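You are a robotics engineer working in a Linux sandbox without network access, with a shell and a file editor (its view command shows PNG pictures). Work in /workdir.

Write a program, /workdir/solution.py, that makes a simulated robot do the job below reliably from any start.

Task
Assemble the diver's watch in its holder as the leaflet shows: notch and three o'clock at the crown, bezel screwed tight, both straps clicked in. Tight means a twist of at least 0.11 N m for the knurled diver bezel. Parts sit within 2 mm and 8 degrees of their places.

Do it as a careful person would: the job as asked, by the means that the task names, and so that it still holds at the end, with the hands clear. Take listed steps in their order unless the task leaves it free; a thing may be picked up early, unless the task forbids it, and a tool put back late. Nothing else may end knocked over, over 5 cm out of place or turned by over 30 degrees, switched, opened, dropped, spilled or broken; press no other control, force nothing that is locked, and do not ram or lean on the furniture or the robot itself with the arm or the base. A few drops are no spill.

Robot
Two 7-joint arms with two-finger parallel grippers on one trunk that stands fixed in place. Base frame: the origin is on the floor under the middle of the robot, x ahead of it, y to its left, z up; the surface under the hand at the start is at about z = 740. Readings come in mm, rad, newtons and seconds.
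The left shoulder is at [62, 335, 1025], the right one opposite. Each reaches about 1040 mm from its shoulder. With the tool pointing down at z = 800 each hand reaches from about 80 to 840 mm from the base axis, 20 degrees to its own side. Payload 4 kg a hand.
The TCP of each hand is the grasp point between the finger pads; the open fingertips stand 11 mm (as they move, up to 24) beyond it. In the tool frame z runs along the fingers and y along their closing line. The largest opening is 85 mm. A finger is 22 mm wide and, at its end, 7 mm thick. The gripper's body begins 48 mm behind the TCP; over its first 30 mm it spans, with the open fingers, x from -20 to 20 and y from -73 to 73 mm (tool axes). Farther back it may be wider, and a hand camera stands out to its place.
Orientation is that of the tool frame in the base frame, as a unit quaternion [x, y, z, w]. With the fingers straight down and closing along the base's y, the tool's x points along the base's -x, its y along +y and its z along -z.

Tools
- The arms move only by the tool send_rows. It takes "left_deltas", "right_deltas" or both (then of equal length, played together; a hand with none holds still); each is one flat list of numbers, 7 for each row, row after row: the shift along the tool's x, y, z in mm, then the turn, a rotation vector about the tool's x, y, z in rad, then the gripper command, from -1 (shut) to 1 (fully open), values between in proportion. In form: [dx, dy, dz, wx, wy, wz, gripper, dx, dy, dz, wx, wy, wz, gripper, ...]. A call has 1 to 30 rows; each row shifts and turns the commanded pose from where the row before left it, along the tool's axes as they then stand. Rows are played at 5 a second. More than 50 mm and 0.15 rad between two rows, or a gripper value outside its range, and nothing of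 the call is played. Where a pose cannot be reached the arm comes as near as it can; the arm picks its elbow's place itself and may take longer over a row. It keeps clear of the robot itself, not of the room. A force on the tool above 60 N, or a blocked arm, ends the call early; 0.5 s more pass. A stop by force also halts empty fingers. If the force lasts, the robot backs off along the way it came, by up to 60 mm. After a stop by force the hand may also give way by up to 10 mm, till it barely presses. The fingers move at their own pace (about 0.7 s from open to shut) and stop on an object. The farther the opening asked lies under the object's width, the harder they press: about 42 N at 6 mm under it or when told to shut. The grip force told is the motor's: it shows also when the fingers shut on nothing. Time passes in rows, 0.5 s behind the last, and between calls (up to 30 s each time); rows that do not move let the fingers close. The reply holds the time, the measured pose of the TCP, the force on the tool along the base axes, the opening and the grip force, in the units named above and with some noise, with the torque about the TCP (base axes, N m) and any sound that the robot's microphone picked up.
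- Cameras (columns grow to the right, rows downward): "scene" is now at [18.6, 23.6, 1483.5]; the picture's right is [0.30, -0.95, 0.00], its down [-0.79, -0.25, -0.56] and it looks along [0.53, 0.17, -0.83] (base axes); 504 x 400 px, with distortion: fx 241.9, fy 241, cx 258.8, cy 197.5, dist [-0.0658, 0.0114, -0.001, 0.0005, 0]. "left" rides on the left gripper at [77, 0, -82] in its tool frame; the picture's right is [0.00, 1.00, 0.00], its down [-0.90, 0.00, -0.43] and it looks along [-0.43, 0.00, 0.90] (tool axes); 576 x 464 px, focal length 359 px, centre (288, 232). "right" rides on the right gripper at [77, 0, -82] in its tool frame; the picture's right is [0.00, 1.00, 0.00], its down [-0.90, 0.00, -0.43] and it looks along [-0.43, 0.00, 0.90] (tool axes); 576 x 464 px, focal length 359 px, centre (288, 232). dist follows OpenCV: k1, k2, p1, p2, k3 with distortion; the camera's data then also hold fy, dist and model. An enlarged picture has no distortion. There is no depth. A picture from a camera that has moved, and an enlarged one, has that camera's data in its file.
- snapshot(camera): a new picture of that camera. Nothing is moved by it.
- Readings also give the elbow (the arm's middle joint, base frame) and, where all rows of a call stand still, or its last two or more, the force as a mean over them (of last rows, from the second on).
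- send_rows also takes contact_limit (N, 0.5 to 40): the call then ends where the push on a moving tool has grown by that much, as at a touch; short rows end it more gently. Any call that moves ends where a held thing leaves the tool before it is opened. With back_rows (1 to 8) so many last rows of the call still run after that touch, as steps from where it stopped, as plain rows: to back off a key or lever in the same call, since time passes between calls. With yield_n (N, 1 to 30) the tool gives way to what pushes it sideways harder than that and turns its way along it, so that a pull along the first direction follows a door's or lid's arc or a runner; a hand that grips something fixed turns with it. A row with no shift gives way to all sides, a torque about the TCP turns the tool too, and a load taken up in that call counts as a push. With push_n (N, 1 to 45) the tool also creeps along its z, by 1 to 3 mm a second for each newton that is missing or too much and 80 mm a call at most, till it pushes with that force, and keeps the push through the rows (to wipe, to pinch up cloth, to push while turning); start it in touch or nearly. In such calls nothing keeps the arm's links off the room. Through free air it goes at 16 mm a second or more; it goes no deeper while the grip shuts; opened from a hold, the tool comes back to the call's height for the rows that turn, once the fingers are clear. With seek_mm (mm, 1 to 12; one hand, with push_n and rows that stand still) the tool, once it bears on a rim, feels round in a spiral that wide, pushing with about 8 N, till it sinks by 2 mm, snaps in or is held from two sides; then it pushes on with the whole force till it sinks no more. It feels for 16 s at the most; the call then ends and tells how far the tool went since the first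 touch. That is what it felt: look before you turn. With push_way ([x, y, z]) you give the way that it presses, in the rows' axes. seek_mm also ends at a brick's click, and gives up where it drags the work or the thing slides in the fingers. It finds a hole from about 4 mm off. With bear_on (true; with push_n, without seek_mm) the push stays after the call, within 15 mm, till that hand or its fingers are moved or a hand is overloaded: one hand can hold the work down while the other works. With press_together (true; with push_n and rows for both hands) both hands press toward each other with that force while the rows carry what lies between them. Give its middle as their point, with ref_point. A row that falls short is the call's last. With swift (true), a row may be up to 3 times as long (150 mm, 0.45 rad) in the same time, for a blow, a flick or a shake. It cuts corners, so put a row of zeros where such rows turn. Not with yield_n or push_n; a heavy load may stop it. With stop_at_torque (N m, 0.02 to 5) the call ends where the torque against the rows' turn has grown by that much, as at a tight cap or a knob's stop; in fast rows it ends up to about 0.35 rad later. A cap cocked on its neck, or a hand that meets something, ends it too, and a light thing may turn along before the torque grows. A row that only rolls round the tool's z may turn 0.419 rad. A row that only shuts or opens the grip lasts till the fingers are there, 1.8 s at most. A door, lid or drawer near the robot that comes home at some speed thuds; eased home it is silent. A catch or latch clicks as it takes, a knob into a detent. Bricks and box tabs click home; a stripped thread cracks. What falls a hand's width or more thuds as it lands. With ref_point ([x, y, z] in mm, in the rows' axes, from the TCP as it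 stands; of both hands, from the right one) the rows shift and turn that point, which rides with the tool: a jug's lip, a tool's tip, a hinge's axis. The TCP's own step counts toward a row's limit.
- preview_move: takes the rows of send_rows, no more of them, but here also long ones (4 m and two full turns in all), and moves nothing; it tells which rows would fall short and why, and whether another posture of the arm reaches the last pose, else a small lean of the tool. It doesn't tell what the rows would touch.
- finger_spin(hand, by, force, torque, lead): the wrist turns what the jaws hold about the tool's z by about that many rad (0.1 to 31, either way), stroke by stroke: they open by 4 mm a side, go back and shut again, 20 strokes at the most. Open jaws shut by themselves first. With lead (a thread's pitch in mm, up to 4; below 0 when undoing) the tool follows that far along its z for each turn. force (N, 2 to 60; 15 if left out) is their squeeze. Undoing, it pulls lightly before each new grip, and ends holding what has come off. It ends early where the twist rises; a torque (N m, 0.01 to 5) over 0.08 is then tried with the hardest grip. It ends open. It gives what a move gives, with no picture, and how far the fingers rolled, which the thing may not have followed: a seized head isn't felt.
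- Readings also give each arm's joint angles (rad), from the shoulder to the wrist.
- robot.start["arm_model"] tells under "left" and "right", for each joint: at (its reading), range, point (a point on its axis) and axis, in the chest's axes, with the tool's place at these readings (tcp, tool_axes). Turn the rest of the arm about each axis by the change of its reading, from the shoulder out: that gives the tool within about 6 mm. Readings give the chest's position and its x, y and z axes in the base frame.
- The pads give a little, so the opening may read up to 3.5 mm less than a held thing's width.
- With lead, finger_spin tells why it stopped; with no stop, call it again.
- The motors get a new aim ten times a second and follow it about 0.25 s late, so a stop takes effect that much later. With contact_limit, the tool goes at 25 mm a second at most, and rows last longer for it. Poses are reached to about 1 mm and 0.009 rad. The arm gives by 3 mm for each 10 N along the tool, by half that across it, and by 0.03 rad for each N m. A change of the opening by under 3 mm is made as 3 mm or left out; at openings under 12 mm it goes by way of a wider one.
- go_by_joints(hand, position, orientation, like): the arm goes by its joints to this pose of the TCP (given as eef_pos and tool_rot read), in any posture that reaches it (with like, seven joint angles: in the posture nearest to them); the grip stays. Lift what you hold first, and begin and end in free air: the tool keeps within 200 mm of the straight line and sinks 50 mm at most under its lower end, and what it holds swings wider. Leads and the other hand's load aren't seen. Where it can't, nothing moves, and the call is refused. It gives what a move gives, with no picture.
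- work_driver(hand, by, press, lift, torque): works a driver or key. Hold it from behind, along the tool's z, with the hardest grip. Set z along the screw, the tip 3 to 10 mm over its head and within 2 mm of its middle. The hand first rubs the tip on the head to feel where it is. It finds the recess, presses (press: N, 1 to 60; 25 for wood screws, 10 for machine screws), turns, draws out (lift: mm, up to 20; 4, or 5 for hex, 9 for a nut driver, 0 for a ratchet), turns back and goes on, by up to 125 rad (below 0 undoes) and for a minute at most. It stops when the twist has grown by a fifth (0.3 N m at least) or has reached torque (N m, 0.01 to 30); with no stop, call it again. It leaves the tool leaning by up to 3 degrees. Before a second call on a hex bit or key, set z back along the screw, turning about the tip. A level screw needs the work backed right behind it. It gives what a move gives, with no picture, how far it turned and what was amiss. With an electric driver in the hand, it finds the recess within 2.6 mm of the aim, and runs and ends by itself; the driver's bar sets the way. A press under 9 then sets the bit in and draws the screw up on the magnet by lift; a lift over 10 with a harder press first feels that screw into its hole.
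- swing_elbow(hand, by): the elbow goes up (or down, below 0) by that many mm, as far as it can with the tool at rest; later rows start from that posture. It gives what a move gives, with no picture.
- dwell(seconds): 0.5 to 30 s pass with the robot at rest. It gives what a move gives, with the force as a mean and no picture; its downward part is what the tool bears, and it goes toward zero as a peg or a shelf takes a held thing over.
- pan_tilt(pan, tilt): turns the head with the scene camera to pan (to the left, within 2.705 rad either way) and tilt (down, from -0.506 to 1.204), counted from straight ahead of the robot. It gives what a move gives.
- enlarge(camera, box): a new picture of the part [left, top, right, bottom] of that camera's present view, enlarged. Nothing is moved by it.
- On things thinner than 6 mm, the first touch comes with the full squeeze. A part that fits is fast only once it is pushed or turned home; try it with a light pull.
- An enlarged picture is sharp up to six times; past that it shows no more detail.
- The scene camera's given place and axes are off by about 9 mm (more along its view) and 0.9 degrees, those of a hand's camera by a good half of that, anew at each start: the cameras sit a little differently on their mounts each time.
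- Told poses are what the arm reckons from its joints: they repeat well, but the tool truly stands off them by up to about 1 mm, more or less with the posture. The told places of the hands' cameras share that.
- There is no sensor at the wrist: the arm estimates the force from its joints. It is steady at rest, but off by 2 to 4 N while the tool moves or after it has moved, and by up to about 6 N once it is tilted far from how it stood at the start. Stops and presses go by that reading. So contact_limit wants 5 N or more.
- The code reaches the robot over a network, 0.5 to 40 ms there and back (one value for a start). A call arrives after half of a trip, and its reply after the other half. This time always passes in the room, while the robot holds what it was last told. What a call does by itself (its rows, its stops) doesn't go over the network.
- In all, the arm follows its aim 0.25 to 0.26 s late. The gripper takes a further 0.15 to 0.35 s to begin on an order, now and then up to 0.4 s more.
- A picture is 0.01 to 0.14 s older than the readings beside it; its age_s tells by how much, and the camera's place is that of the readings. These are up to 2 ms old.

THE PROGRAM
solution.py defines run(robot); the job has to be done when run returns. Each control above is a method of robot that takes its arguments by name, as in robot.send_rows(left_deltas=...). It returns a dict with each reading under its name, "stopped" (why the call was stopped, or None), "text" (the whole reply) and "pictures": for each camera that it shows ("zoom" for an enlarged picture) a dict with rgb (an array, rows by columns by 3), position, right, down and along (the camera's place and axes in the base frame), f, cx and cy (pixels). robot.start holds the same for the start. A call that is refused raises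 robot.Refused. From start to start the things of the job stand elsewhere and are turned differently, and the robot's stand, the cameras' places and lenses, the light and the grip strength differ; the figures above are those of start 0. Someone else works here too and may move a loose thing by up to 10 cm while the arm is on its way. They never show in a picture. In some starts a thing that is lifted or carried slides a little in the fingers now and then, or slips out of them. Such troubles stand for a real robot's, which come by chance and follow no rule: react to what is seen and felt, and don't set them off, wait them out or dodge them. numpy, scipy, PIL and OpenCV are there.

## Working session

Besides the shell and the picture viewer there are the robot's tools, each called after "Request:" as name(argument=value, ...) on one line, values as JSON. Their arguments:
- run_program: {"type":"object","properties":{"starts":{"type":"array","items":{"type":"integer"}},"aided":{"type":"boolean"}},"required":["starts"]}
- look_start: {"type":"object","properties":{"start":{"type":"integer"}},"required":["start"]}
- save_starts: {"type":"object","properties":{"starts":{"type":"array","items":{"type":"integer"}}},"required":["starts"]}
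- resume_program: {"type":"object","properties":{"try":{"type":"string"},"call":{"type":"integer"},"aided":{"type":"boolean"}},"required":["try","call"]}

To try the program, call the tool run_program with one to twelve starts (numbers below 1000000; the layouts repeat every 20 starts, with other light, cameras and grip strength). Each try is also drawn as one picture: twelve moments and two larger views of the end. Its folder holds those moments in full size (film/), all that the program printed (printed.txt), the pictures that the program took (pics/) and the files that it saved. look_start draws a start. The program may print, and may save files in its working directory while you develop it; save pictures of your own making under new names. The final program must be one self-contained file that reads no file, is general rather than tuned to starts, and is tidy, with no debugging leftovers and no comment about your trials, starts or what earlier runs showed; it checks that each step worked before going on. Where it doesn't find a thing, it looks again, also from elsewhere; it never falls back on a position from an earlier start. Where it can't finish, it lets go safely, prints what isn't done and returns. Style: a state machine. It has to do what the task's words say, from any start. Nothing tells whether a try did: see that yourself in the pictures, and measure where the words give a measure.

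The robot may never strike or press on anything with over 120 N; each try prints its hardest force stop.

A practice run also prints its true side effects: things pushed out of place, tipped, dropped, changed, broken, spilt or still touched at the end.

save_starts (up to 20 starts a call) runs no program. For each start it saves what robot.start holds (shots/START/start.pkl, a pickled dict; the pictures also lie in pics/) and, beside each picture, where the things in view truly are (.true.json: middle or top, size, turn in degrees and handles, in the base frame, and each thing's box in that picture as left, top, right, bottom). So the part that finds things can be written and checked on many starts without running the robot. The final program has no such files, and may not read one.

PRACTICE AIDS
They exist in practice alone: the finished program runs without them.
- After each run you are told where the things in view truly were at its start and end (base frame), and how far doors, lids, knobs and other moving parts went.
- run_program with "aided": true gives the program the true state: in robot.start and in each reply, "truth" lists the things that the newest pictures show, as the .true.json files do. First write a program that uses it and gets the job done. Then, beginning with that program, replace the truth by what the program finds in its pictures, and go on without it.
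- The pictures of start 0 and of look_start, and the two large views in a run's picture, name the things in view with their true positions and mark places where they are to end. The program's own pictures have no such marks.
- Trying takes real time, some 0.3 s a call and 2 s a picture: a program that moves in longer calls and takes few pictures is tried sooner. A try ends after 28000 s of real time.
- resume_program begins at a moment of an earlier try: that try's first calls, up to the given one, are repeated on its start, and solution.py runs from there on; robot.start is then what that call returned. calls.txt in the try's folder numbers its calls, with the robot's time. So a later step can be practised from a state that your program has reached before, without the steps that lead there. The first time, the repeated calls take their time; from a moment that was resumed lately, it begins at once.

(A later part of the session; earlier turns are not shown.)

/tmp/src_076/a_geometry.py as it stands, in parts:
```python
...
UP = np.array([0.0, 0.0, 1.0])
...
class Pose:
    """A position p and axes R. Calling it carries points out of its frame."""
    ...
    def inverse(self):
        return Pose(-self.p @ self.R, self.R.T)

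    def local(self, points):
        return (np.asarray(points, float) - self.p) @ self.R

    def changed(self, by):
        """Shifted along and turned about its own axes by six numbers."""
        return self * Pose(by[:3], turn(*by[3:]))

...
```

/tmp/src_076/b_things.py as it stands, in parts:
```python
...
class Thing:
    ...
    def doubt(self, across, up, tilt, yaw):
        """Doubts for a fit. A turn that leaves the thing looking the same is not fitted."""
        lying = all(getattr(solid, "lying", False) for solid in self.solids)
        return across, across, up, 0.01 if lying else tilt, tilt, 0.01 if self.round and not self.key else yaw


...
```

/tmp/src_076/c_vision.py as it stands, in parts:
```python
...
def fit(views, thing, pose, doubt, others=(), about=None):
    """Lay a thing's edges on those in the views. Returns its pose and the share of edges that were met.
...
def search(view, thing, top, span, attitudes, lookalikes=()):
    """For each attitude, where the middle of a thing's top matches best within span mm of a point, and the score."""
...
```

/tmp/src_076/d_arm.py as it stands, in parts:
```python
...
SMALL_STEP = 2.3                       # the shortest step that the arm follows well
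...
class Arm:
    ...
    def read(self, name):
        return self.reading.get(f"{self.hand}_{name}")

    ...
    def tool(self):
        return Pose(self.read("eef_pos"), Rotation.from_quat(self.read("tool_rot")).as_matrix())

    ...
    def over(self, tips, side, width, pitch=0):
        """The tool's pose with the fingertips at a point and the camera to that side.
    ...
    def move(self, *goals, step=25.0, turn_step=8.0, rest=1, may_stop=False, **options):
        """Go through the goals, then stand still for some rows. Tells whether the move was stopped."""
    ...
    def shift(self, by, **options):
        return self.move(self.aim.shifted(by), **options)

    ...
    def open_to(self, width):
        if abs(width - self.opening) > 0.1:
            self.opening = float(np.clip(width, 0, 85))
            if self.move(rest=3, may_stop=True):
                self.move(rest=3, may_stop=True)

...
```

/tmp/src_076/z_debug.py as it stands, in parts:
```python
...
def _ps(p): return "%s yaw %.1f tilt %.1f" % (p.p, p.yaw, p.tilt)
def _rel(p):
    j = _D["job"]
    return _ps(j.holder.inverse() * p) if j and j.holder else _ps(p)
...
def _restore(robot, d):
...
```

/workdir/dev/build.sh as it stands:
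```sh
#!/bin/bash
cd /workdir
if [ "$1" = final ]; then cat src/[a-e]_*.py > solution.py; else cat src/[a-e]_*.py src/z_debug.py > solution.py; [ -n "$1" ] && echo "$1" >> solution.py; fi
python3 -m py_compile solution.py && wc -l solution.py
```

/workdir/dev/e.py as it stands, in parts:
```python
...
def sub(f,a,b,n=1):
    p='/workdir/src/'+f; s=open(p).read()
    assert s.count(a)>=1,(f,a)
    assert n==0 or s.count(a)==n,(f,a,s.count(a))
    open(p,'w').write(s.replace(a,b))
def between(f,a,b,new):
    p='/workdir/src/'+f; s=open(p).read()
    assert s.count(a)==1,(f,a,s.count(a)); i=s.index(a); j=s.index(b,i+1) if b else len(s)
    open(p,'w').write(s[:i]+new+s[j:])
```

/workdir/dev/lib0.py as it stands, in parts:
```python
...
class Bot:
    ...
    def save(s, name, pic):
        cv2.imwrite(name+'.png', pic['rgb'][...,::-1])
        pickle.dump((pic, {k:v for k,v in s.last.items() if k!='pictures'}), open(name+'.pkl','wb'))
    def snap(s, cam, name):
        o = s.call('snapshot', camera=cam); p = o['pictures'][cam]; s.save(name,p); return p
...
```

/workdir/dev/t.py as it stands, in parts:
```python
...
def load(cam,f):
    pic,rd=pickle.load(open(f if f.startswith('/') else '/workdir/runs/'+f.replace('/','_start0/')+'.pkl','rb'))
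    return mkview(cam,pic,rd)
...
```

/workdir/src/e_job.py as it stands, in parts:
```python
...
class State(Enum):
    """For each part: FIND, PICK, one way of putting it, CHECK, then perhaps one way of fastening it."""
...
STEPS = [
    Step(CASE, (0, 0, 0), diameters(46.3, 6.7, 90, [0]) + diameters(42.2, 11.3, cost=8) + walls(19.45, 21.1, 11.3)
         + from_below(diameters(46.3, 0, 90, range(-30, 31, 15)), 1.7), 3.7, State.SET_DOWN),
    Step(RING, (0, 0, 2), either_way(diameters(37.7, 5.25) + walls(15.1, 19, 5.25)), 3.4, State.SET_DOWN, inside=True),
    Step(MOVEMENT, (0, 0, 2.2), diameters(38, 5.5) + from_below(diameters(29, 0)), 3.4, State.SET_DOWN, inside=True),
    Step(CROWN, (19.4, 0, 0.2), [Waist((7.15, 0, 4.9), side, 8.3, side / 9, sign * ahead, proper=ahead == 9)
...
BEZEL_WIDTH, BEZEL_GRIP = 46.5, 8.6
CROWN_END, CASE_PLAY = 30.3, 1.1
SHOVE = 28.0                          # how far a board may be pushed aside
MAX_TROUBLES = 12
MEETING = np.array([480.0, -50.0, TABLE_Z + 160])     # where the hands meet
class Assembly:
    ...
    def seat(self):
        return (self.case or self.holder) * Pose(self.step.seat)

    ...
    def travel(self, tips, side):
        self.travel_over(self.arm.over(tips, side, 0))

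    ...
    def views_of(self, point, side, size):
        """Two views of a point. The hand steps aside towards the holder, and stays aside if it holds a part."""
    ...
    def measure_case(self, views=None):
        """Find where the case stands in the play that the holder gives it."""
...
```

```bash
cd /workdir; cat > /tmp/ck.py <<'E'
import re,sys,glob,numpy as np
num=r'-?\d+\.?\d*(?:e-?\d+)?'
rows=[]
for pat in sys.argv[1:]:
  for f in sorted(glob.glob(f'/workdir/runs/{pat}*/log.txt')):
    L=open(f).read().split('\n')
    for which in ('short','long'):
        I=[i for i,l in enumerate(L) if l.startswith('CLICK '+which)]
        F=[l for l in L if 'FINAL '+which in l]
        if not I or not F: continue
        i=I[-1]; j=i+1
        while not L[j].startswith('NEXT'): j+=1
        seg=L[i:j]; k=max(n for n,l in enumerate(seg) if l.startswith('    land'))
        P=[[float(v) for v in re.findall(num,l.split('tips')[1])] for l in seg[k+1:] if ' tips ' in l]
        P=np.array(P)[:-1]; push=P[:,4:7]-P[0,4:7]; s=1 if which=='short' else -1
        c=np.argmax(push[:,1]*s>3)
        m=max(n for n in range(i) if L[n].startswith('CHECK '+which))
        fits=[l for l in L[m:i] if l.startswith('    fit '+which)]; cf=[l for l in L[m:i] if l.startswith('    fit case')]
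        y0=float(re.search(r'yaw (\S+)',fits[0]).group(1)); c0=float(re.search(r'yaw (\S+)',cf[0]).group(1))
        c1=[l for l in L[j:] if l.startswith('    fit case')][0]; c1=float(re.search(r'yaw (\S+)',c1).group(1))
        v=[float(x) for x in re.findall(num,F[0].split('strap')[1])]
        rows.append((s,y0-c0,P[0,0],P[c,0],P[-1,0],P[-1,3]-P[c,3],push[c:,0].mean(),push[-1,0],c1-c0,v[3],v[0]))
        print(f.split('/')[3][-3:],which[0],'before %5.1f  x0 %5.2f contact %5.2f snap %5.2f  db %4.1f Fx %4.1f %4.1f case turned %4.1f  final %4.1f %5.2f'%rows[-1][1:],len(P))
np.save('/tmp/ck.npy',np.array(rows))
E
python3 /tmp/ck.py 077 071 067 | grep " l " ; python3 - <<'E'
import numpy as np
R=np.load('/tmp/ck.npy')
for s in (1,-1):
    r=R[R[:,0]==s]; print(s,len(r),'final sd',r[:,9].std(),'mean',r[:,9].mean(),'max x',np.abs(r[:,10]).max())
    A=np.c_[r[:,1],r[:,4]-r[:,3],r[:,3]-r[:,2],r[:,6],np.ones(len(r))]
    for name,y in (('final',r[:,9]),('case',r[:,8])):
        c=np.linalg.lstsq(A,y,rcond=None)[0]; print(name,c.round(2),(y-A@c).std().round(2),y.std().round(2))
E
```

```text
230 l before   0.4  x0  0.04 contact  0.28 snap  0.28  db -0.3 Fx -0.5 -1.6 case turned  0.1  final  0.4  0.39 8
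231 l before  -0.4  x0  0.63 contact  1.33 snap  0.68  db  0.0 Fx  1.1 -0.4 case turned -0.6  final  0.6  0.30 7
232 l before   0.2  x0  0.20 contact -0.40 snap  0.45  db  0.0 Fx -1.2 -1.1 case turned  1.2  final -0.9 -1.45 6
233 l before  -0.5  x0 -0.30 contact  0.00 snap -0.15  db -0.3 Fx  0.1 -0.7 case turned  0.0  final -0.9 -1.22 9
234 l before   0.3  x0  0.36 contact  0.26 snap  0.12  db  0.0 Fx -1.1 -0.8 case turned  1.0  final -1.0 -0.87 7
235 l before  -0.2  x0  0.59 contact  0.65 snap  0.59  db -0.3 Fx -0.3  0.3 case turned  0.5  final -1.0 -1.48 7
236 l before   0.1  x0 -0.18 contact  1.26 snap  0.45  db  0.2 Fx  3.2  2.5 case turned -2.0  final  0.8  0.96 8
237 l before   0.3  x0 -0.16 contact -0.41 snap -0.16  db -0.1 Fx -2.2 -1.1 case turned  0.8  final -0.8 -1.10 8
238 l before   0.1  x0  0.69 contact  0.54 snap  0.99  db -0.2 Fx -0.0  0.9 case turned  1.2  final -1.0 -1.09 7
239 l before   0.5  x0 -0.05 contact -0.29 snap -0.10  db  0.0 Fx -1.8 -2.2 case turned  0.7  final -0.4 -0.87 6
240 l before   0.4  x0 -0.07 contact -0.28 snap  0.42  db -0.3 Fx -0.7 -0.4 case turned  1.1  final -0.9 -1.25 9
241 l before  -0.1  x0  0.13 contact  1.48 snap  0.57  db -0.2 Fx  1.7  2.3 case turned -2.2  final  3.2  2.85 9
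220 l before  -0.2  x0  0.52 contact  1.32 snap  0.67  db -0.3 Fx  0.9  0.1 case turned -0.8  final  0.7  0.10 8
221 l before   0.1  x0 -0.40 contact  0.40 snap -0.05  db -0.1 Fx  2.0  1.5 case turned -0.4  final  0.3 -0.09 6
222 l before   0.1  x0  0.67 contact  1.62 snap  1.01  db  0.0 Fx  2.5  3.5 case turned  0.4  final  0.1 -0.09 7
223 l before   0.1  x0 -0.03 contact  0.33 snap -0.12  db  0.0 Fx  0.4 -1.1 case turned -0.6  final  0.2 -0.33 7
224 l before  -0.5  x0  0.31 contact  0.76 snap  0.26  db -0.2 Fx  1.3  0.7 case turned  0.0  final -0.7 -0.21 7
225 l before  -0.4  x0  0.11 contact  1.21 snap  0.41  db -0.5 Fx  1.4  1.1 case turned -1.5  final  0.9  0.07 8
226 l before   0.3  x0  0.65 contact  0.05 snap  0.65  db -0.1 Fx -2.3 -1.9 case turned  1.6  final -1.6 -0.94 8
227 l before   0.2  x0 -0.08 contact -0.28 snap -0.14  db -0.2 Fx  1.0  1.9 case turned  0.7  final -0.5 -0.46 9
228 l before   0.5  x0 -0.18 contact  0.07 snap  0.06  db  0.0 Fx -0.7 -0.3 case turned -0.2  final  0.2 -0.31 9
229 l before   0.6  x0  0.26 contact  0.21 snap  0.55  db -0.2 Fx -1.0  1.4 case turned  0.9  final -0.5 -1.34 6
205 l before   0.1  x0 -0.07 contact -0.56 snap  0.48  db -0.1 Fx -2.2 -0.6 case turned  1.3  final -0.9 -0.95 7
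210 l before  -0.2  x0 -0.01 contact  0.89 snap  0.03  db -0.5 Fx  2.8  1.9 case turned -0.7  final  0.3  0.13 9
211 l before   0.0  x0 -0.46 contact -0.85 snap -0.20  db  0.1 Fx -1.0 -2.1 case turned  0.8  final -0.8 -0.39 7
212 l before   0.0  x0 -0.12 contact  0.22 snap  0.12  db  0.1 Fx  1.2 -0.9 case turned  0.2  final  0.6  0.26 8
213 l before   0.4  x0  0.31 contact  0.46 snap  0.66  db  0.2 Fx  0.9  0.2 case turned  0.2  final  0.1 -0.22 6
214 l before   0.7  x0  0.35 contact  0.35 snap  0.44  db -0.1 Fx -0.7 -0.2 case turned  0.0  final  0.1 -1.12 8
215 l before   0.8  x0  0.29 contact  0.29 snap  0.58  db -0.1 Fx -0.0 -2.0 case turned  0.6  final  0.1 -0.36 11
216 l before   0.6  x0  0.01 contact  0.11 snap  0.11  db  0.0 Fx  0.4  1.1 case turned  0.9  final -0.2 -1.03 7
217 l before  -0.5  x0  0.38 contact  0.48 snap  0.17  db -0.2 Fx -0.7  0.6 case turned  0.1  final  0.1  0.21 10
218 l before   0.4  x0 -0.08 contact  0.32 snap -0.04  db  0.0 Fx  0.3 -0.7 case turned  0.4  final -0.2 -0.95 6
219 l before   0.1  x0  0.73 contact  0.53 snap  0.97  db  0.0 Fx -1.9 -0.8 case turned  0.6  final  0.5  0.13 8
1 33 final sd 0.5348978430311145 mean 0.4454545454545455 max x 1.24
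final [0.04 0.29 0.01 0.06 0.43] 0.52 0.53
case [ 0.44 -0.38  0.12  0.04  0.12] 0.53 0.59
-1 33 final sd 0.8640775056213678 mean -0.09393939393939393 max x 2.85
final [ 0.35  0.37  2.28 -0.26 -0.61] 0.51 0.86
case [ 0.17 -0.04 -2.    0.2   0.59] 0.35 0.9
```

```bash
cd /workdir; cat > /tmp/ed.py <<'E'
exec(open('/workdir/dev/e.py').read())
between('e_job.py','''        first, idle, push = arm.tips, arm.force, np.zeros(3)''','''        arm.move(Pose(arm.tool.p + outwards''','''        course, idle, push, leaning = arm.tips, arm.force, np.zeros(3), False
        for _ in range(18):
            if "snap" in arm.heard or push[2] > 46:
                break
            inwards = np.clip((max(5, slant * (push[2] + 4)) - push @ outwards) / 1.5, -2, 3)
            aside = np.clip((0.25 * push + 2.5 * (course - arm.tips)) @ across, -1, 1)
            arm.shift(-UP * SMALL_STEP - outwards * inwards + across * aside, rest=2)
            push = arm.force - idle
            if not leaning and push @ outwards > 3:                     # from here on, a drag would turn the case
                course, leaning = arm.tips, True
''')
E
python3 /tmp/ed.py; cat dev/res.py; dev/build.sh "$(python3 dev/res.py 077_start241 CLICK 8)"
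```

```text
# usage: res.py RUN STATE STEP [nth] : prints the line to append, and the call to stderr
import sys,pickle,glob,base64
run,state,step=sys.argv[1:4]; nth=int(sys.argv[4]) if len(sys.argv)>4 else 0
out=[]
with open(glob.glob(f'/workdir/runs/{run}*/snap.pkl')[0],'rb') as f:
    while True:
        try: out.append(pickle.load(f))
        except EOFError: break
d=[x for x in out if x['state']==state and x['step']==int(step)][nth]
print('call',d['n'],file=sys.stderr)
print('run = _resume(%r)'%base64.b64encode(pickle.dumps(d)).decode())
2155 solution.pycall 560
```

```bash
cd /workdir; cat >> src/z_debug.py <<'E'

def _resume_any(bs):
    import base64
    ds = [_pk.loads(base64.b64decode(b)) for b in bs]
    def go(robot):
        d = min(ds, key=lambda d: math.dist(d["aim"][0], robot.start["left_eef_pos"]) + abs(d.get("t", robot.start["time_s"]) - robot.start["time_s"]))
        _restore(robot, d).run(State[d["state"]])
    return go
E
cat > dev/resn.py <<'E'
# usage: resn.py STATE STEP RUN... : one build for several resumes
import sys,pickle,glob,base64,re
state,step=sys.argv[1:3]; bs=[]
for run in sys.argv[3:]:
    out=[]; folder=glob.glob(f'/workdir/runs/{run}*')[0]
    with open(folder+'/snap.pkl','rb') as f:
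        while True:
            try: out.append(pickle.load(f))
            except EOFError: break
    d=[x for x in out if x['state']==state and x['step']==int(step)][-1]
    d['t']=float([l for l in open(folder+'/calls.txt') if l.split()[0]==str(d['n'])][0].split()[1])
    print(folder.split('/')[-1],'call',d['n'],file=sys.stderr); bs.append(base64.b64encode(pickle.dumps(d)).decode())
print('run = _resume_any(%r)'%bs)
E
dev/build.sh "$(python3 dev/resn.py CLICK 8 077_start241 077_start236 077_start232 077_start240 077_start235 071_start226)"
```

```text
2163 solution.py077_start241 call 560
077_start236 call 703
077_start232 call 639
077_start240 call 529
077_start235 call 542
071_start226 call 678
```

Request:
resume_program(try="077_start241", call=560)

```text
start 241: the program ran to its end; ended at 815 s after 79 calls; force stops 0; side effects: none; picture: runs/078_start241/film.png
truly, at the start (base frame, mm): steel diver case middle [662.0, 268.0, 765.0], turned -86.0 degrees; notched casing ring middle [619.0, 339.0, 761.0], turned -86.0 degrees; blue dial movement middle [569.0, 261.0, 763.0], turned -86.0 degrees; stemmed diver crown middle [619.0, 17.0, 763.0], turned -86.0 degrees; orange dial ring middle [509.0, 331.0, 760.0], turned -86.0 degrees; thick diver crystal middle [480.0, 255.0, 761.0], turned -86.0 degrees; knurled diver bezel middle [624.0, -60.0, 763.0], turned -86.0 degrees; short diver strap middle [482.0, 3.0, 762.0], turned -86.0 degrees; long diver strap middle [484.0, -69.0, 761.0], turned -86.0 degrees; clock battery middle [457.0, -227.0, 761.0], turned -90.0 degrees; strap parts board middle [527.0, -31.0, 752.0], turned -86.0 degrees; rubber shaft washer middle [457.0, -305.0, 760.0], turned -90.0 degrees;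 case parts board middle [572.0, 297.0, 750.0], turned -86.0 degrees; washer board middle [457.0, -315.0, 750.0], turned -90.0 degrees; brass shaft washer middle [457.0, -360.0, 760.0], turned -90.0 degrees; blue dial pan middle [620.0, -330.0, 760.0], turned -90.0 degrees
truly, at the end (base frame, mm): steel diver case middle [570.0, 156.0, 770.0], turned -90.0 degrees; notched casing ring middle [570.0, 156.0, 768.0], turned -91.0 degrees; blue dial movement middle [570.0, 156.0, 769.0], turned -92.0 degrees; stemmed diver crown middle [570.0, 137.0, 768.0], turned -89.0 degrees; orange dial ring middle [570.0, 157.0, 773.0], turned -91.0 degrees; thick diver crystal middle [570.0, 156.0, 775.0], turned -92.0 degrees; knurled diver bezel middle [570.0, 156.0, 775.0], turned -125.0 degrees; short diver strap middle [639.0, 157.0, 769.0], turned -89.0 degrees; long diver strap middle [488.0, 156.0, 768.0], turned -90.0 degrees; case parts board middle [572.0, 297.0, 750.0], turned -86.0 degrees; strap parts board middle [527.0, -31.0, 752.0], turned -86.0 degrees; knurled shaft nut middle [457.0, -415.0, 762.0], turned -90.0 degrees; brass shaft washer middle [457.0, -360.0, 760.0], turned -90.0 degrees; rubber shaft washer middle [457.0, -305.0, 760.0], turned -90.0 degrees; washer board middle [457.0, -315.0, 750.0], turned -90.0 degrees; leaflet middle [846.0, 187.0, 873.0], turned -93.0 degrees
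The watch is assembled.
```

Request:
resume_program(try="077_start236", call=703)

```text
start 236: the program ran to its end; ended at 976 s after 79 calls; force stops 0; side effects: none; picture: runs/079_start236/film.png
truly, at the start (base frame, mm): steel diver case middle [575.0, 335.0, 765.0], turned -97.0 degrees; notched casing ring middle [547.0, 413.0, 761.0], turned -97.0 degrees; blue dial movement middle [483.0, 346.0, 763.0], turned -97.0 degrees; stemmed diver crown middle [624.0, 171.0, 763.0], turned -75.0 degrees; orange dial ring middle [438.0, 427.0, 760.0], turned -97.0 degrees; thick diver crystal middle [394.0, 358.0, 761.0], turned -97.0 degrees; knurled diver bezel middle [644.0, 97.0, 763.0], turned -75.0 degrees; short diver strap middle [492.0, 131.0, 762.0], turned -75.0 degrees; long diver strap middle [509.0, 61.0, 761.0], turned -75.0 degrees; wooden clock case middle [579.0, -415.0, 751.0], turned -90.0 degrees; knurled shaft nut middle [407.0, -315.0, 762.0], turned -90.0 degrees; brass shaft washer middle [407.0, -260.0, 760.0], turned -90.0 degrees; leaflet middle [814.0, -415.0, 873.0], turned -90.0 degrees; blue dial pan middle [570.0, -230.0, 760.0], turned -90.0 degrees; dial rest middle [570.0, -230.0, 746.0], turned -90.0 degrees; case parts board middle [493.0, 382.0, 750.0], turned -97.0 degrees
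truly, at the end (base frame, mm): steel diver case middle [520.0, 256.0, 770.0], turned -90.0 degrees; notched casing ring middle [520.0, 256.0, 768.0], turned -90.0 degrees; blue dial movement middle [520.0, 256.0, 769.0], turned -92.0 degrees; stemmed diver crown middle [520.0, 236.0, 768.0], turned -89.0 degrees; orange dial ring middle [520.0, 256.0, 773.0], turned -93.0 degrees; thick diver crystal middle [520.0, 256.0, 775.0], turned -94.0 degrees; knurled diver bezel middle [520.0, 256.0, 775.0], turned -124.0 degrees; short diver strap middle [589.0, 256.0, 769.0], turned -90.0 degrees; long diver strap middle [438.0, 256.0, 768.0], turned -90.0 degrees; case parts board middle [493.0, 382.0, 750.0], turned -97.0 degrees; strap parts board middle [543.0, 107.0, 752.0], turned -75.0 degrees; wooden clock case middle [579.0, -415.0, 751.0], turned -90.0 degrees; knurled shaft nut middle [407.0, -315.0, 762.0], turned -90.0 degrees; brass shaft washer middle [407.0, -260.0, 760.0], turned -90.0 degrees; blue dial pan middle [570.0, -230.0, 760.0], turned -90.0 degrees; dial rest middle [570.0, -230.0, 746.0], turned -90.0 degrees
The watch is assembled.
```

Request:
resume_program(try="077_start232", call=639)

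```text
start 232: the program ran to its end; ended at 968 s after 68 calls; force stops 0; side effects: none; picture: runs/080_start232/film.png
truly, at the start (base frame, mm): steel diver case middle [548.0, 285.0, 765.0], turned -85.0 degrees; notched casing ring middle [504.0, 355.0, 761.0], turned -85.0 degrees; blue dial movement middle [456.0, 277.0, 763.0], turned -85.0 degrees; stemmed diver crown middle [548.0, -8.0, 763.0], turned -114.0 degrees; orange dial ring middle [394.0, 345.0, 760.0], turned -85.0 degrees; thick diver crystal middle [366.0, 268.0, 761.0], turned -85.0 degrees; knurled diver bezel middle [517.0, -79.0, 763.0], turned -114.0 degrees; short diver strap middle [420.0, 42.0, 762.0], turned -114.0 degrees; long diver strap middle [388.0, -23.0, 761.0], turned -114.0 degrees; strap parts board middle [444.0, -8.0, 752.0], turned -114.0 degrees; case parts board middle [457.0, 313.0, 750.0], turned -85.0 degrees; clock battery middle [307.0, -227.0, 761.0], turned -90.0 degrees; leaflet middle [745.0, 197.0, 873.0], turned -92.0 degrees; rubber shaft washer middle [307.0, -305.0, 760.0], turned -90.0 degrees; washer board middle [307.0, -315.0, 750.0], turned -90.0 degrees; blue dial pan middle [470.0, -330.0, 760.0], turned -90.0 degrees
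truly, at the end (base frame, mm): steel diver case middle [420.0, 156.0, 770.0], turned -90.0 degrees; notched casing ring middle [420.0, 156.0, 768.0], turned -92.0 degrees; blue dial movement middle [420.0, 156.0, 769.0], turned -93.0 degrees; stemmed diver crown middle [420.0, 136.0, 768.0], turned -90.0 degrees; orange dial ring middle [420.0, 156.0, 773.0], turned -90.0 degrees; thick diver crystal middle [420.0, 156.0, 775.0], turned -92.0 degrees; knurled diver bezel middle [420.0, 156.0, 775.0], turned -120.0 degrees; short diver strap middle [489.0, 157.0, 769.0], turned -89.0 degrees; long diver strap middle [339.0, 157.0, 768.0], turned -91.0 degrees; case parts board middle [458.0, 313.0, 750.0], turned -85.0 degrees; strap parts board middle [444.0, -8.0, 752.0], turned -114.0 degrees; knurled shaft nut middle [307.0, -415.0, 762.0], turned -90.0 degrees; brass shaft washer middle [307.0, -360.0, 760.0], turned -90.0 degrees; rubber shaft washer middle [307.0, -305.0, 760.0], turned -90.0 degrees; blue dial pan middle [470.0, -330.0, 760.0], turned -90.0 degrees; washer board middle [307.0, -315.0, 750.0], turned -90.0 degrees
The watch is assembled.
```

Request:
resume_program(try="077_start240", call=529)

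```text
start 240: the program ran to its end; ended at 773 s after 81 calls; force stops 0; side effects: none; picture: runs/081_start240/film.png
truly, at the start (base frame, mm): steel diver case middle [610.0, 238.0, 765.0], turned -101.0 degrees; notched casing ring middle [586.0, 318.0, 761.0], turned -101.0 degrees; blue dial movement middle [518.0, 255.0, 763.0], turned -101.0 degrees; stemmed diver crown middle [607.0, 64.0, 763.0], turned -99.0 degrees; orange dial ring middle [478.0, 338.0, 760.0], turned -101.0 degrees; thick diver crystal middle [430.0, 272.0, 761.0], turned -101.0 degrees; knurled diver bezel middle [595.0, -12.0, 763.0], turned -99.0 degrees; short diver strap middle [470.0, 81.0, 762.0], turned -99.0 degrees; long diver strap middle [456.0, 10.0, 761.0], turned -99.0 degrees; strap parts board middle [507.0, 38.0, 752.0], turned -99.0 degrees; clock battery middle [407.0, -227.0, 761.0], turned -90.0 degrees; blue dial pan middle [570.0, -330.0, 760.0], turned -90.0 degrees; rubber shaft washer middle [407.0, -305.0, 760.0], turned -90.0 degrees; dial rest middle [570.0, -330.0, 746.0], turned -90.0 degrees; washer board middle [407.0, -315.0, 750.0], turned -90.0 degrees; case parts board middle [530.0, 290.0, 750.0], turned -101.0 degrees
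truly, at the end (base frame, mm): steel diver case middle [520.0, 156.0, 770.0], turned -90.0 degrees; notched casing ring middle [520.0, 156.0, 768.0], turned -90.0 degrees; blue dial movement middle [520.0, 156.0, 769.0], turned -90.0 degrees; stemmed diver crown middle [520.0, 136.0, 768.0], turned -90.0 degrees; orange dial ring middle [520.0, 156.0, 773.0], turned -91.0 degrees; thick diver crystal middle [520.0, 156.0, 775.0], turned -90.0 degrees; knurled diver bezel middle [520.0, 156.0, 775.0], turned -117.0 degrees; short diver strap middle [589.0, 157.0, 769.0], turned -89.0 degrees; long diver strap middle [439.0, 157.0, 768.0], turned -91.0 degrees; strap parts board middle [507.0, 38.0, 752.0], turned -99.0 degrees; case parts board middle [530.0, 290.0, 750.0], turned -101.0 degrees; blue dial pan middle [570.0, -330.0, 760.0], turned -90.0 degrees; dial rest middle [570.0, -330.0, 746.0], turned -90.0 degrees; knurled shaft nut middle [407.0, -415.0, 762.0], turned -90.0 degrees; brass shaft washer middle [407.0, -360.0, 760.0], turned -90.0 degrees; rubber shaft washer middle [407.0, -305.0, 760.0], turned -90.0 degrees
The watch is assembled.
```

Request:
resume_program(try="077_start235", call=542)

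```text
start 235: the program ran to its end; ended at 785 s after 63 calls; force stops 0; side effects: none; picture: runs/082_start235/film.png
truly, at the start (base frame, mm): steel diver case middle [620.0, 250.0, 765.0], turned -99.0 degrees; notched casing ring middle [593.0, 329.0, 761.0], turned -99.0 degrees; blue dial movement middle [528.0, 264.0, 763.0], turned -99.0 degrees; orange dial ring middle [484.0, 346.0, 760.0], turned -99.0 degrees; thick diver crystal middle [439.0, 278.0, 761.0], turned -99.0 degrees; knurled diver bezel middle [659.0, -39.0, 763.0], turned -82.0 degrees; short diver strap middle [512.0, 13.0, 762.0], turned -82.0 degrees; long diver strap middle [520.0, -59.0, 761.0], turned -82.0 degrees; knurled shaft nut middle [457.0, -415.0, 762.0], turned -90.0 degrees; wooden clock case middle [629.0, -515.0, 751.0], turned -90.0 degrees; case parts board middle [538.0, 299.0, 750.0], turned -99.0 degrees; brass shaft washer middle [457.0, -360.0, 760.0], turned -90.0 degrees; rubber shaft washer middle [457.0, -305.0, 760.0], turned -90.0 degrees; washer board middle [457.0, -315.0, 750.0], turned -90.0 degrees; blue dial pan middle [620.0, -330.0, 760.0], turned -90.0 degrees; clock battery middle [457.0, -227.0, 761.0], turned -90.0 degrees
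truly, at the end (base frame, mm): steel diver case middle [570.0, 156.0, 770.0], turned -90.0 degrees; notched casing ring middle [570.0, 156.0, 768.0], turned -91.0 degrees; blue dial movement middle [570.0, 156.0, 769.0], turned -92.0 degrees; stemmed diver crown middle [570.0, 136.0, 768.0], turned -90.0 degrees; orange dial ring middle [570.0, 156.0, 773.0], turned -92.0 degrees; thick diver crystal middle [570.0, 156.0, 775.0], turned -90.0 degrees; knurled diver bezel middle [570.0, 156.0, 775.0], turned -167.0 degrees; short diver strap middle [639.0, 157.0, 769.0], turned -89.0 degrees; long diver strap middle [488.0, 157.0, 768.0], turned -91.0 degrees; case parts board middle [538.0, 299.0, 750.0], turned -99.0 degrees; strap parts board middle [560.0, -17.0, 752.0], turned -82.0 degrees; knurled shaft nut middle [457.0, -415.0, 762.0], turned -90.0 degrees; brass shaft washer middle [457.0, -360.0, 760.0], turned -90.0 degrees; rubber shaft washer middle [457.0, -305.0, 760.0], turned -90.0 degrees; washer board middle [457.0, -315.0, 750.0], turned -90.0 degrees; blue dial pan middle [620.0, -330.0, 760.0], turned -90.0 degrees
The watch is assembled.
```

```bash
cd /workdir; ls runs | tail -6; for r in 078 079 080 081 082; do f=$(ls -d runs/${r}_*); echo $f; awk '/^CLICK/{p=1} /^NEXT/{p=0} p' $f/log.txt | awk '/    land/{q=1;next} q&&/tips/{gsub(/[][]/," "); printf "%s/%s ", $4, $10} END{print ""}'; grep -m1 "fit case" $f/log.txt | cut -c1-90; grep "FINAL long" $f/log.txt; done
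```

```text
077_start241
078_start241
079_start236
080_start232
081_start240
082_start235
runs/078_start241
0.03/-0.39 -0.17/-1.57 0.14/-2.53 0.13/-1.93 0.23/-2.35 0.18/-2.1 0.08/-1.59 0.28/-2.04 0.33/-1.43 0.43/-2.18 0.43/-2.2 
    fit case [1, 2] [0.05 0.97 0.  ] yaw 0.2 tilt 0.0 met 0.42 moved [-0.08  0.53 -0.  ] [
  FINAL long strap [ 0.01 -0.56  0.32] yaw 0.2 tilt 0.4 0.62
runs/079_start236
0.17/1.74 0.36/1.76 0.61/3.32 0.66/1.7 0.71/2.2 0.41/1.55 0.31/1.29 0.07/2.39 
    fit case [1, 2] [-0.06  0.53  0.  ] yaw -1.1 tilt 0.0 met 0.55 moved [-0.44 -0.69  0. 
  FINAL long strap [-0.72 -0.35  0.44] yaw -0.4 tilt 1.2 0.65
runs/080_start232
0.05/-0.34 -0.1/-0.44 0.2/-1.82 0.25/-1.53 0.25/-1.86 0.39/-1.15 0.59/-1.33 1.25/0.1 
    fit case [1, 2] [ 0.06  1.17 -0.  ] yaw 0.6 tilt 0.0 met 0.53 moved [-0.1   0.16 -0.  
  FINAL long strap [-1.59 -1.19 -0.51] yaw -1.2 tilt 1.1 0.57
runs/081_start240
0.18/0.65 -0.43/-1.15 -0.28/-2.6 -0.13/-2.51 -0.18/-2.09 -0.13/-1.16 -0.13/-1.29 -0.18/-0.22 -0.38/-1. -0.58/-0.1 
    fit case [1, 2] [0.1  1.16 0.  ] yaw 0.3 tilt 0.0 met 0.47 moved [-0.11  0.24  0.  ] [
  FINAL long strap [-1.13 -0.04  0.11] yaw -0.5 tilt 1.4 0.72
runs/082_start235
0.24/0.46 0.35/0.07 0.35/-0.19 0.45/-0.67 0.54/0.14 0.54/-0.51 0.09/0.18 -0.05/-0.59 
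    fit case [1, 2] [0.18 1.52 0.  ] yaw 0.4 tilt 0.0 met 0.48 moved [-0.07  0.44 -0.  ] [
  FINAL long strap [-0.97 -0.3  -0.14] yaw -0.6 tilt 1.2 0.71
```

```bash
cd /workdir; python3 dev/res.py 077_start241 NUDGE 9 > /tmp/line.txt; cat >> /tmp/line.txt <<'E'
def _exp(j):
    a = j.arm; step = STEPS[8]
    def meas(tag):
        j.measure_case(); seat = j.case * Pose(step.seat)
        views = j.views_of((seat.p + j.holder.p) / 2 + UP * 6, j.holder.yaw, 70 + abs(step.seat[1]))
        p, met = max((fit(views, step.thing, seat.changed([x, 0, 0, 0, 0, x]), step.thing.doubt(1.5, .8, 1, 3), [w for w in j.watch if w[0] is not step.thing]) for x in (-3, 0, 3)), key=lambda r: r[1])
        print(tag, "case", _rel(j.case), "| strap", _ps(seat.inverse() * p), "%.2f" % met)
    meas("first")
    for to in (-4, -7, -10):
        tips = j.holder([0, -95, 1.9]); side = j.holder.yaw + 90
        j.travel(tips, side); a.open_to(44); a.move(a.over(tips + UP * 5, side, 44), step=5, contact_limit=12)
        a.move(a.over(tips + UP * 1.5, side, 44), step=3); a.open_to(20); f0 = a.force
        a.shift(j.holder.R[:, 0] * to, step=2.3, rest=2); print(" push", (a.force - f0) @ j.holder.R, j.holder.local(a.tips), a.width)
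        a.open_to(44)
        meas("after %d" % to)
    return State.END
Assembly.nudge = _exp
E
dev/build.sh "$(cat /tmp/line.txt)"
```

```text
2180 solution.pycall 605
```

Request:
resume_program(try="077_start241", call=605)

```text
start 241: the program ran to its end; ended at 951 s after 163 calls; force stops 0; side effects: none; picture: runs/083_start241/film.png
truly, at the start (base frame, mm): steel diver case middle [662.0, 268.0, 765.0], turned -86.0 degrees; notched casing ring middle [619.0, 339.0, 761.0], turned -86.0 degrees; blue dial movement middle [569.0, 261.0, 763.0], turned -86.0 degrees; stemmed diver crown middle [619.0, 17.0, 763.0], turned -86.0 degrees; orange dial ring middle [509.0, 331.0, 760.0], turned -86.0 degrees; thick diver crystal middle [480.0, 255.0, 761.0], turned -86.0 degrees; knurled diver bezel middle [624.0, -60.0, 763.0], turned -86.0 degrees; short diver strap middle [482.0, 3.0, 762.0], turned -86.0 degrees; long diver strap middle [484.0, -69.0, 761.0], turned -86.0 degrees; clock battery middle [457.0, -227.0, 761.0], turned -90.0 degrees; strap parts board middle [527.0, -31.0, 752.0], turned -86.0 degrees; rubber shaft washer middle [457.0, -305.0, 760.0], turned -90.0 degrees; case parts board middle [572.0, 297.0, 750.0], turned -86.0 degrees; washer board middle [457.0, -315.0, 750.0], turned -90.0 degrees; brass shaft washer middle [457.0, -360.0, 760.0], turned -90.0 degrees; blue dial pan middle [620.0, -330.0, 760.0], turned -90.0 degrees
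truly, at the end (base frame, mm): steel diver case middle [578.0, 149.0, 773.0], turned -101.0 degrees; blue dial movement middle [578.0, 149.0, 773.0], turned -103.0 degrees; stemmed diver crown middle [574.0, 130.0, 776.0], turned -99.0 degrees; orange dial ring middle [578.0, 150.0, 776.0], turned -102.0 degrees; thick diver crystal middle [578.0, 151.0, 779.0], turned -103.0 degrees; knurled diver bezel middle [578.0, 150.0, 778.0], turned -136.0 degrees; short diver strap middle [646.0, 138.0, 776.0], turned -100.0 degrees; long diver strap middle [497.0, 160.0, 769.0], turned -97.0 degrees; case parts board middle [572.0, 297.0, 750.0], turned -86.0 degrees; strap parts board middle [527.0, -31.0, 752.0], turned -86.0 degrees; knurled shaft nut middle [457.0, -415.0, 762.0], turned -90.0 degrees; brass shaft washer middle [457.0, -360.0, 760.0], turned -90.0 degrees; rubber shaft washer middle [457.0, -305.0, 760.0], turned -90.0 degrees; washer board middle [457.0, -315.0, 750.0], turned -90.0 degrees; leaflet middle [846.0, 187.0, 873.0], turned -93.0 degrees; clock battery middle [457.0, -227.0, 761.0], turned -90.0 degrees
first case [0.3  0.15 0.  ] yaw 0.5 tilt 0.0 | strap [ 2.87 -0.59  0.22] yaw 3.2 tilt 1.1 0.59
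 push [3.3  1.49 0.65] [ -1.34 -94.8    1.48] 21.6
after -4 case [0.26 0.07 0.  ] yaw -3.4 tilt 0.0 | strap [ 4.11 -0.22  0.79] yaw 3.9 tilt 0.5 0.60
 push [ 8.57 -0.52  1.03] [ -1.79 -94.7    1.98] 21.6
after -7 case [0.3  0.05 0.  ] yaw -3.4 tilt 0.0 | strap [ 4.07 -0.35  0.59] yaw 3.9 tilt 0.6 0.61
NUDGE, watch: stopped in row 7 (left hand): the held thing left the tool; the commanded pose is now the measured one
NUDGE, watch: the case is not seated in the holder
NUDGE, watch: the case is not seated in the holder
NUDGE, watch: the case is not seated in the holder
NUDGE, watch: the case is not seated in the holder
NUDGE, watch: the case is not seated in the holder
NUDGE, watch: the case is not seated in the holder
NUDGE, watch: the case is not seated in the holder
NUDGE, watch: the case is not seated in the holder
NUDGE, watch: the case is not seated in the holder
NUDGE, watch: the case is not seated in the holder
NUDGE, watch: the case is not seated in the holder
NUDGE, watch: the case is not seated in the holder
Not done: the last look at the crown
```

```bash
cd /workdir; cat > /tmp/ed.py <<'E'
exec(open('/workdir/dev/e.py').read())
sub('e_job.py','''                course, leaning = arm.tips, True
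''','''                course, leaning = arm.tips - SIDEWAYS_GIVE * across, True
''')
sub('e_job.py','''CROWN_END, CASE_PLAY = 30.3, 1.1
''','''CROWN_END, CASE_PLAY = 30.3, 1.1
SIDEWAYS_GIVE = 0.2                   # how far the fingertips go aside as they press down hard
''')
E
python3 /tmp/ed.py; dev/build.sh
```

```text
2163 solution.py
```

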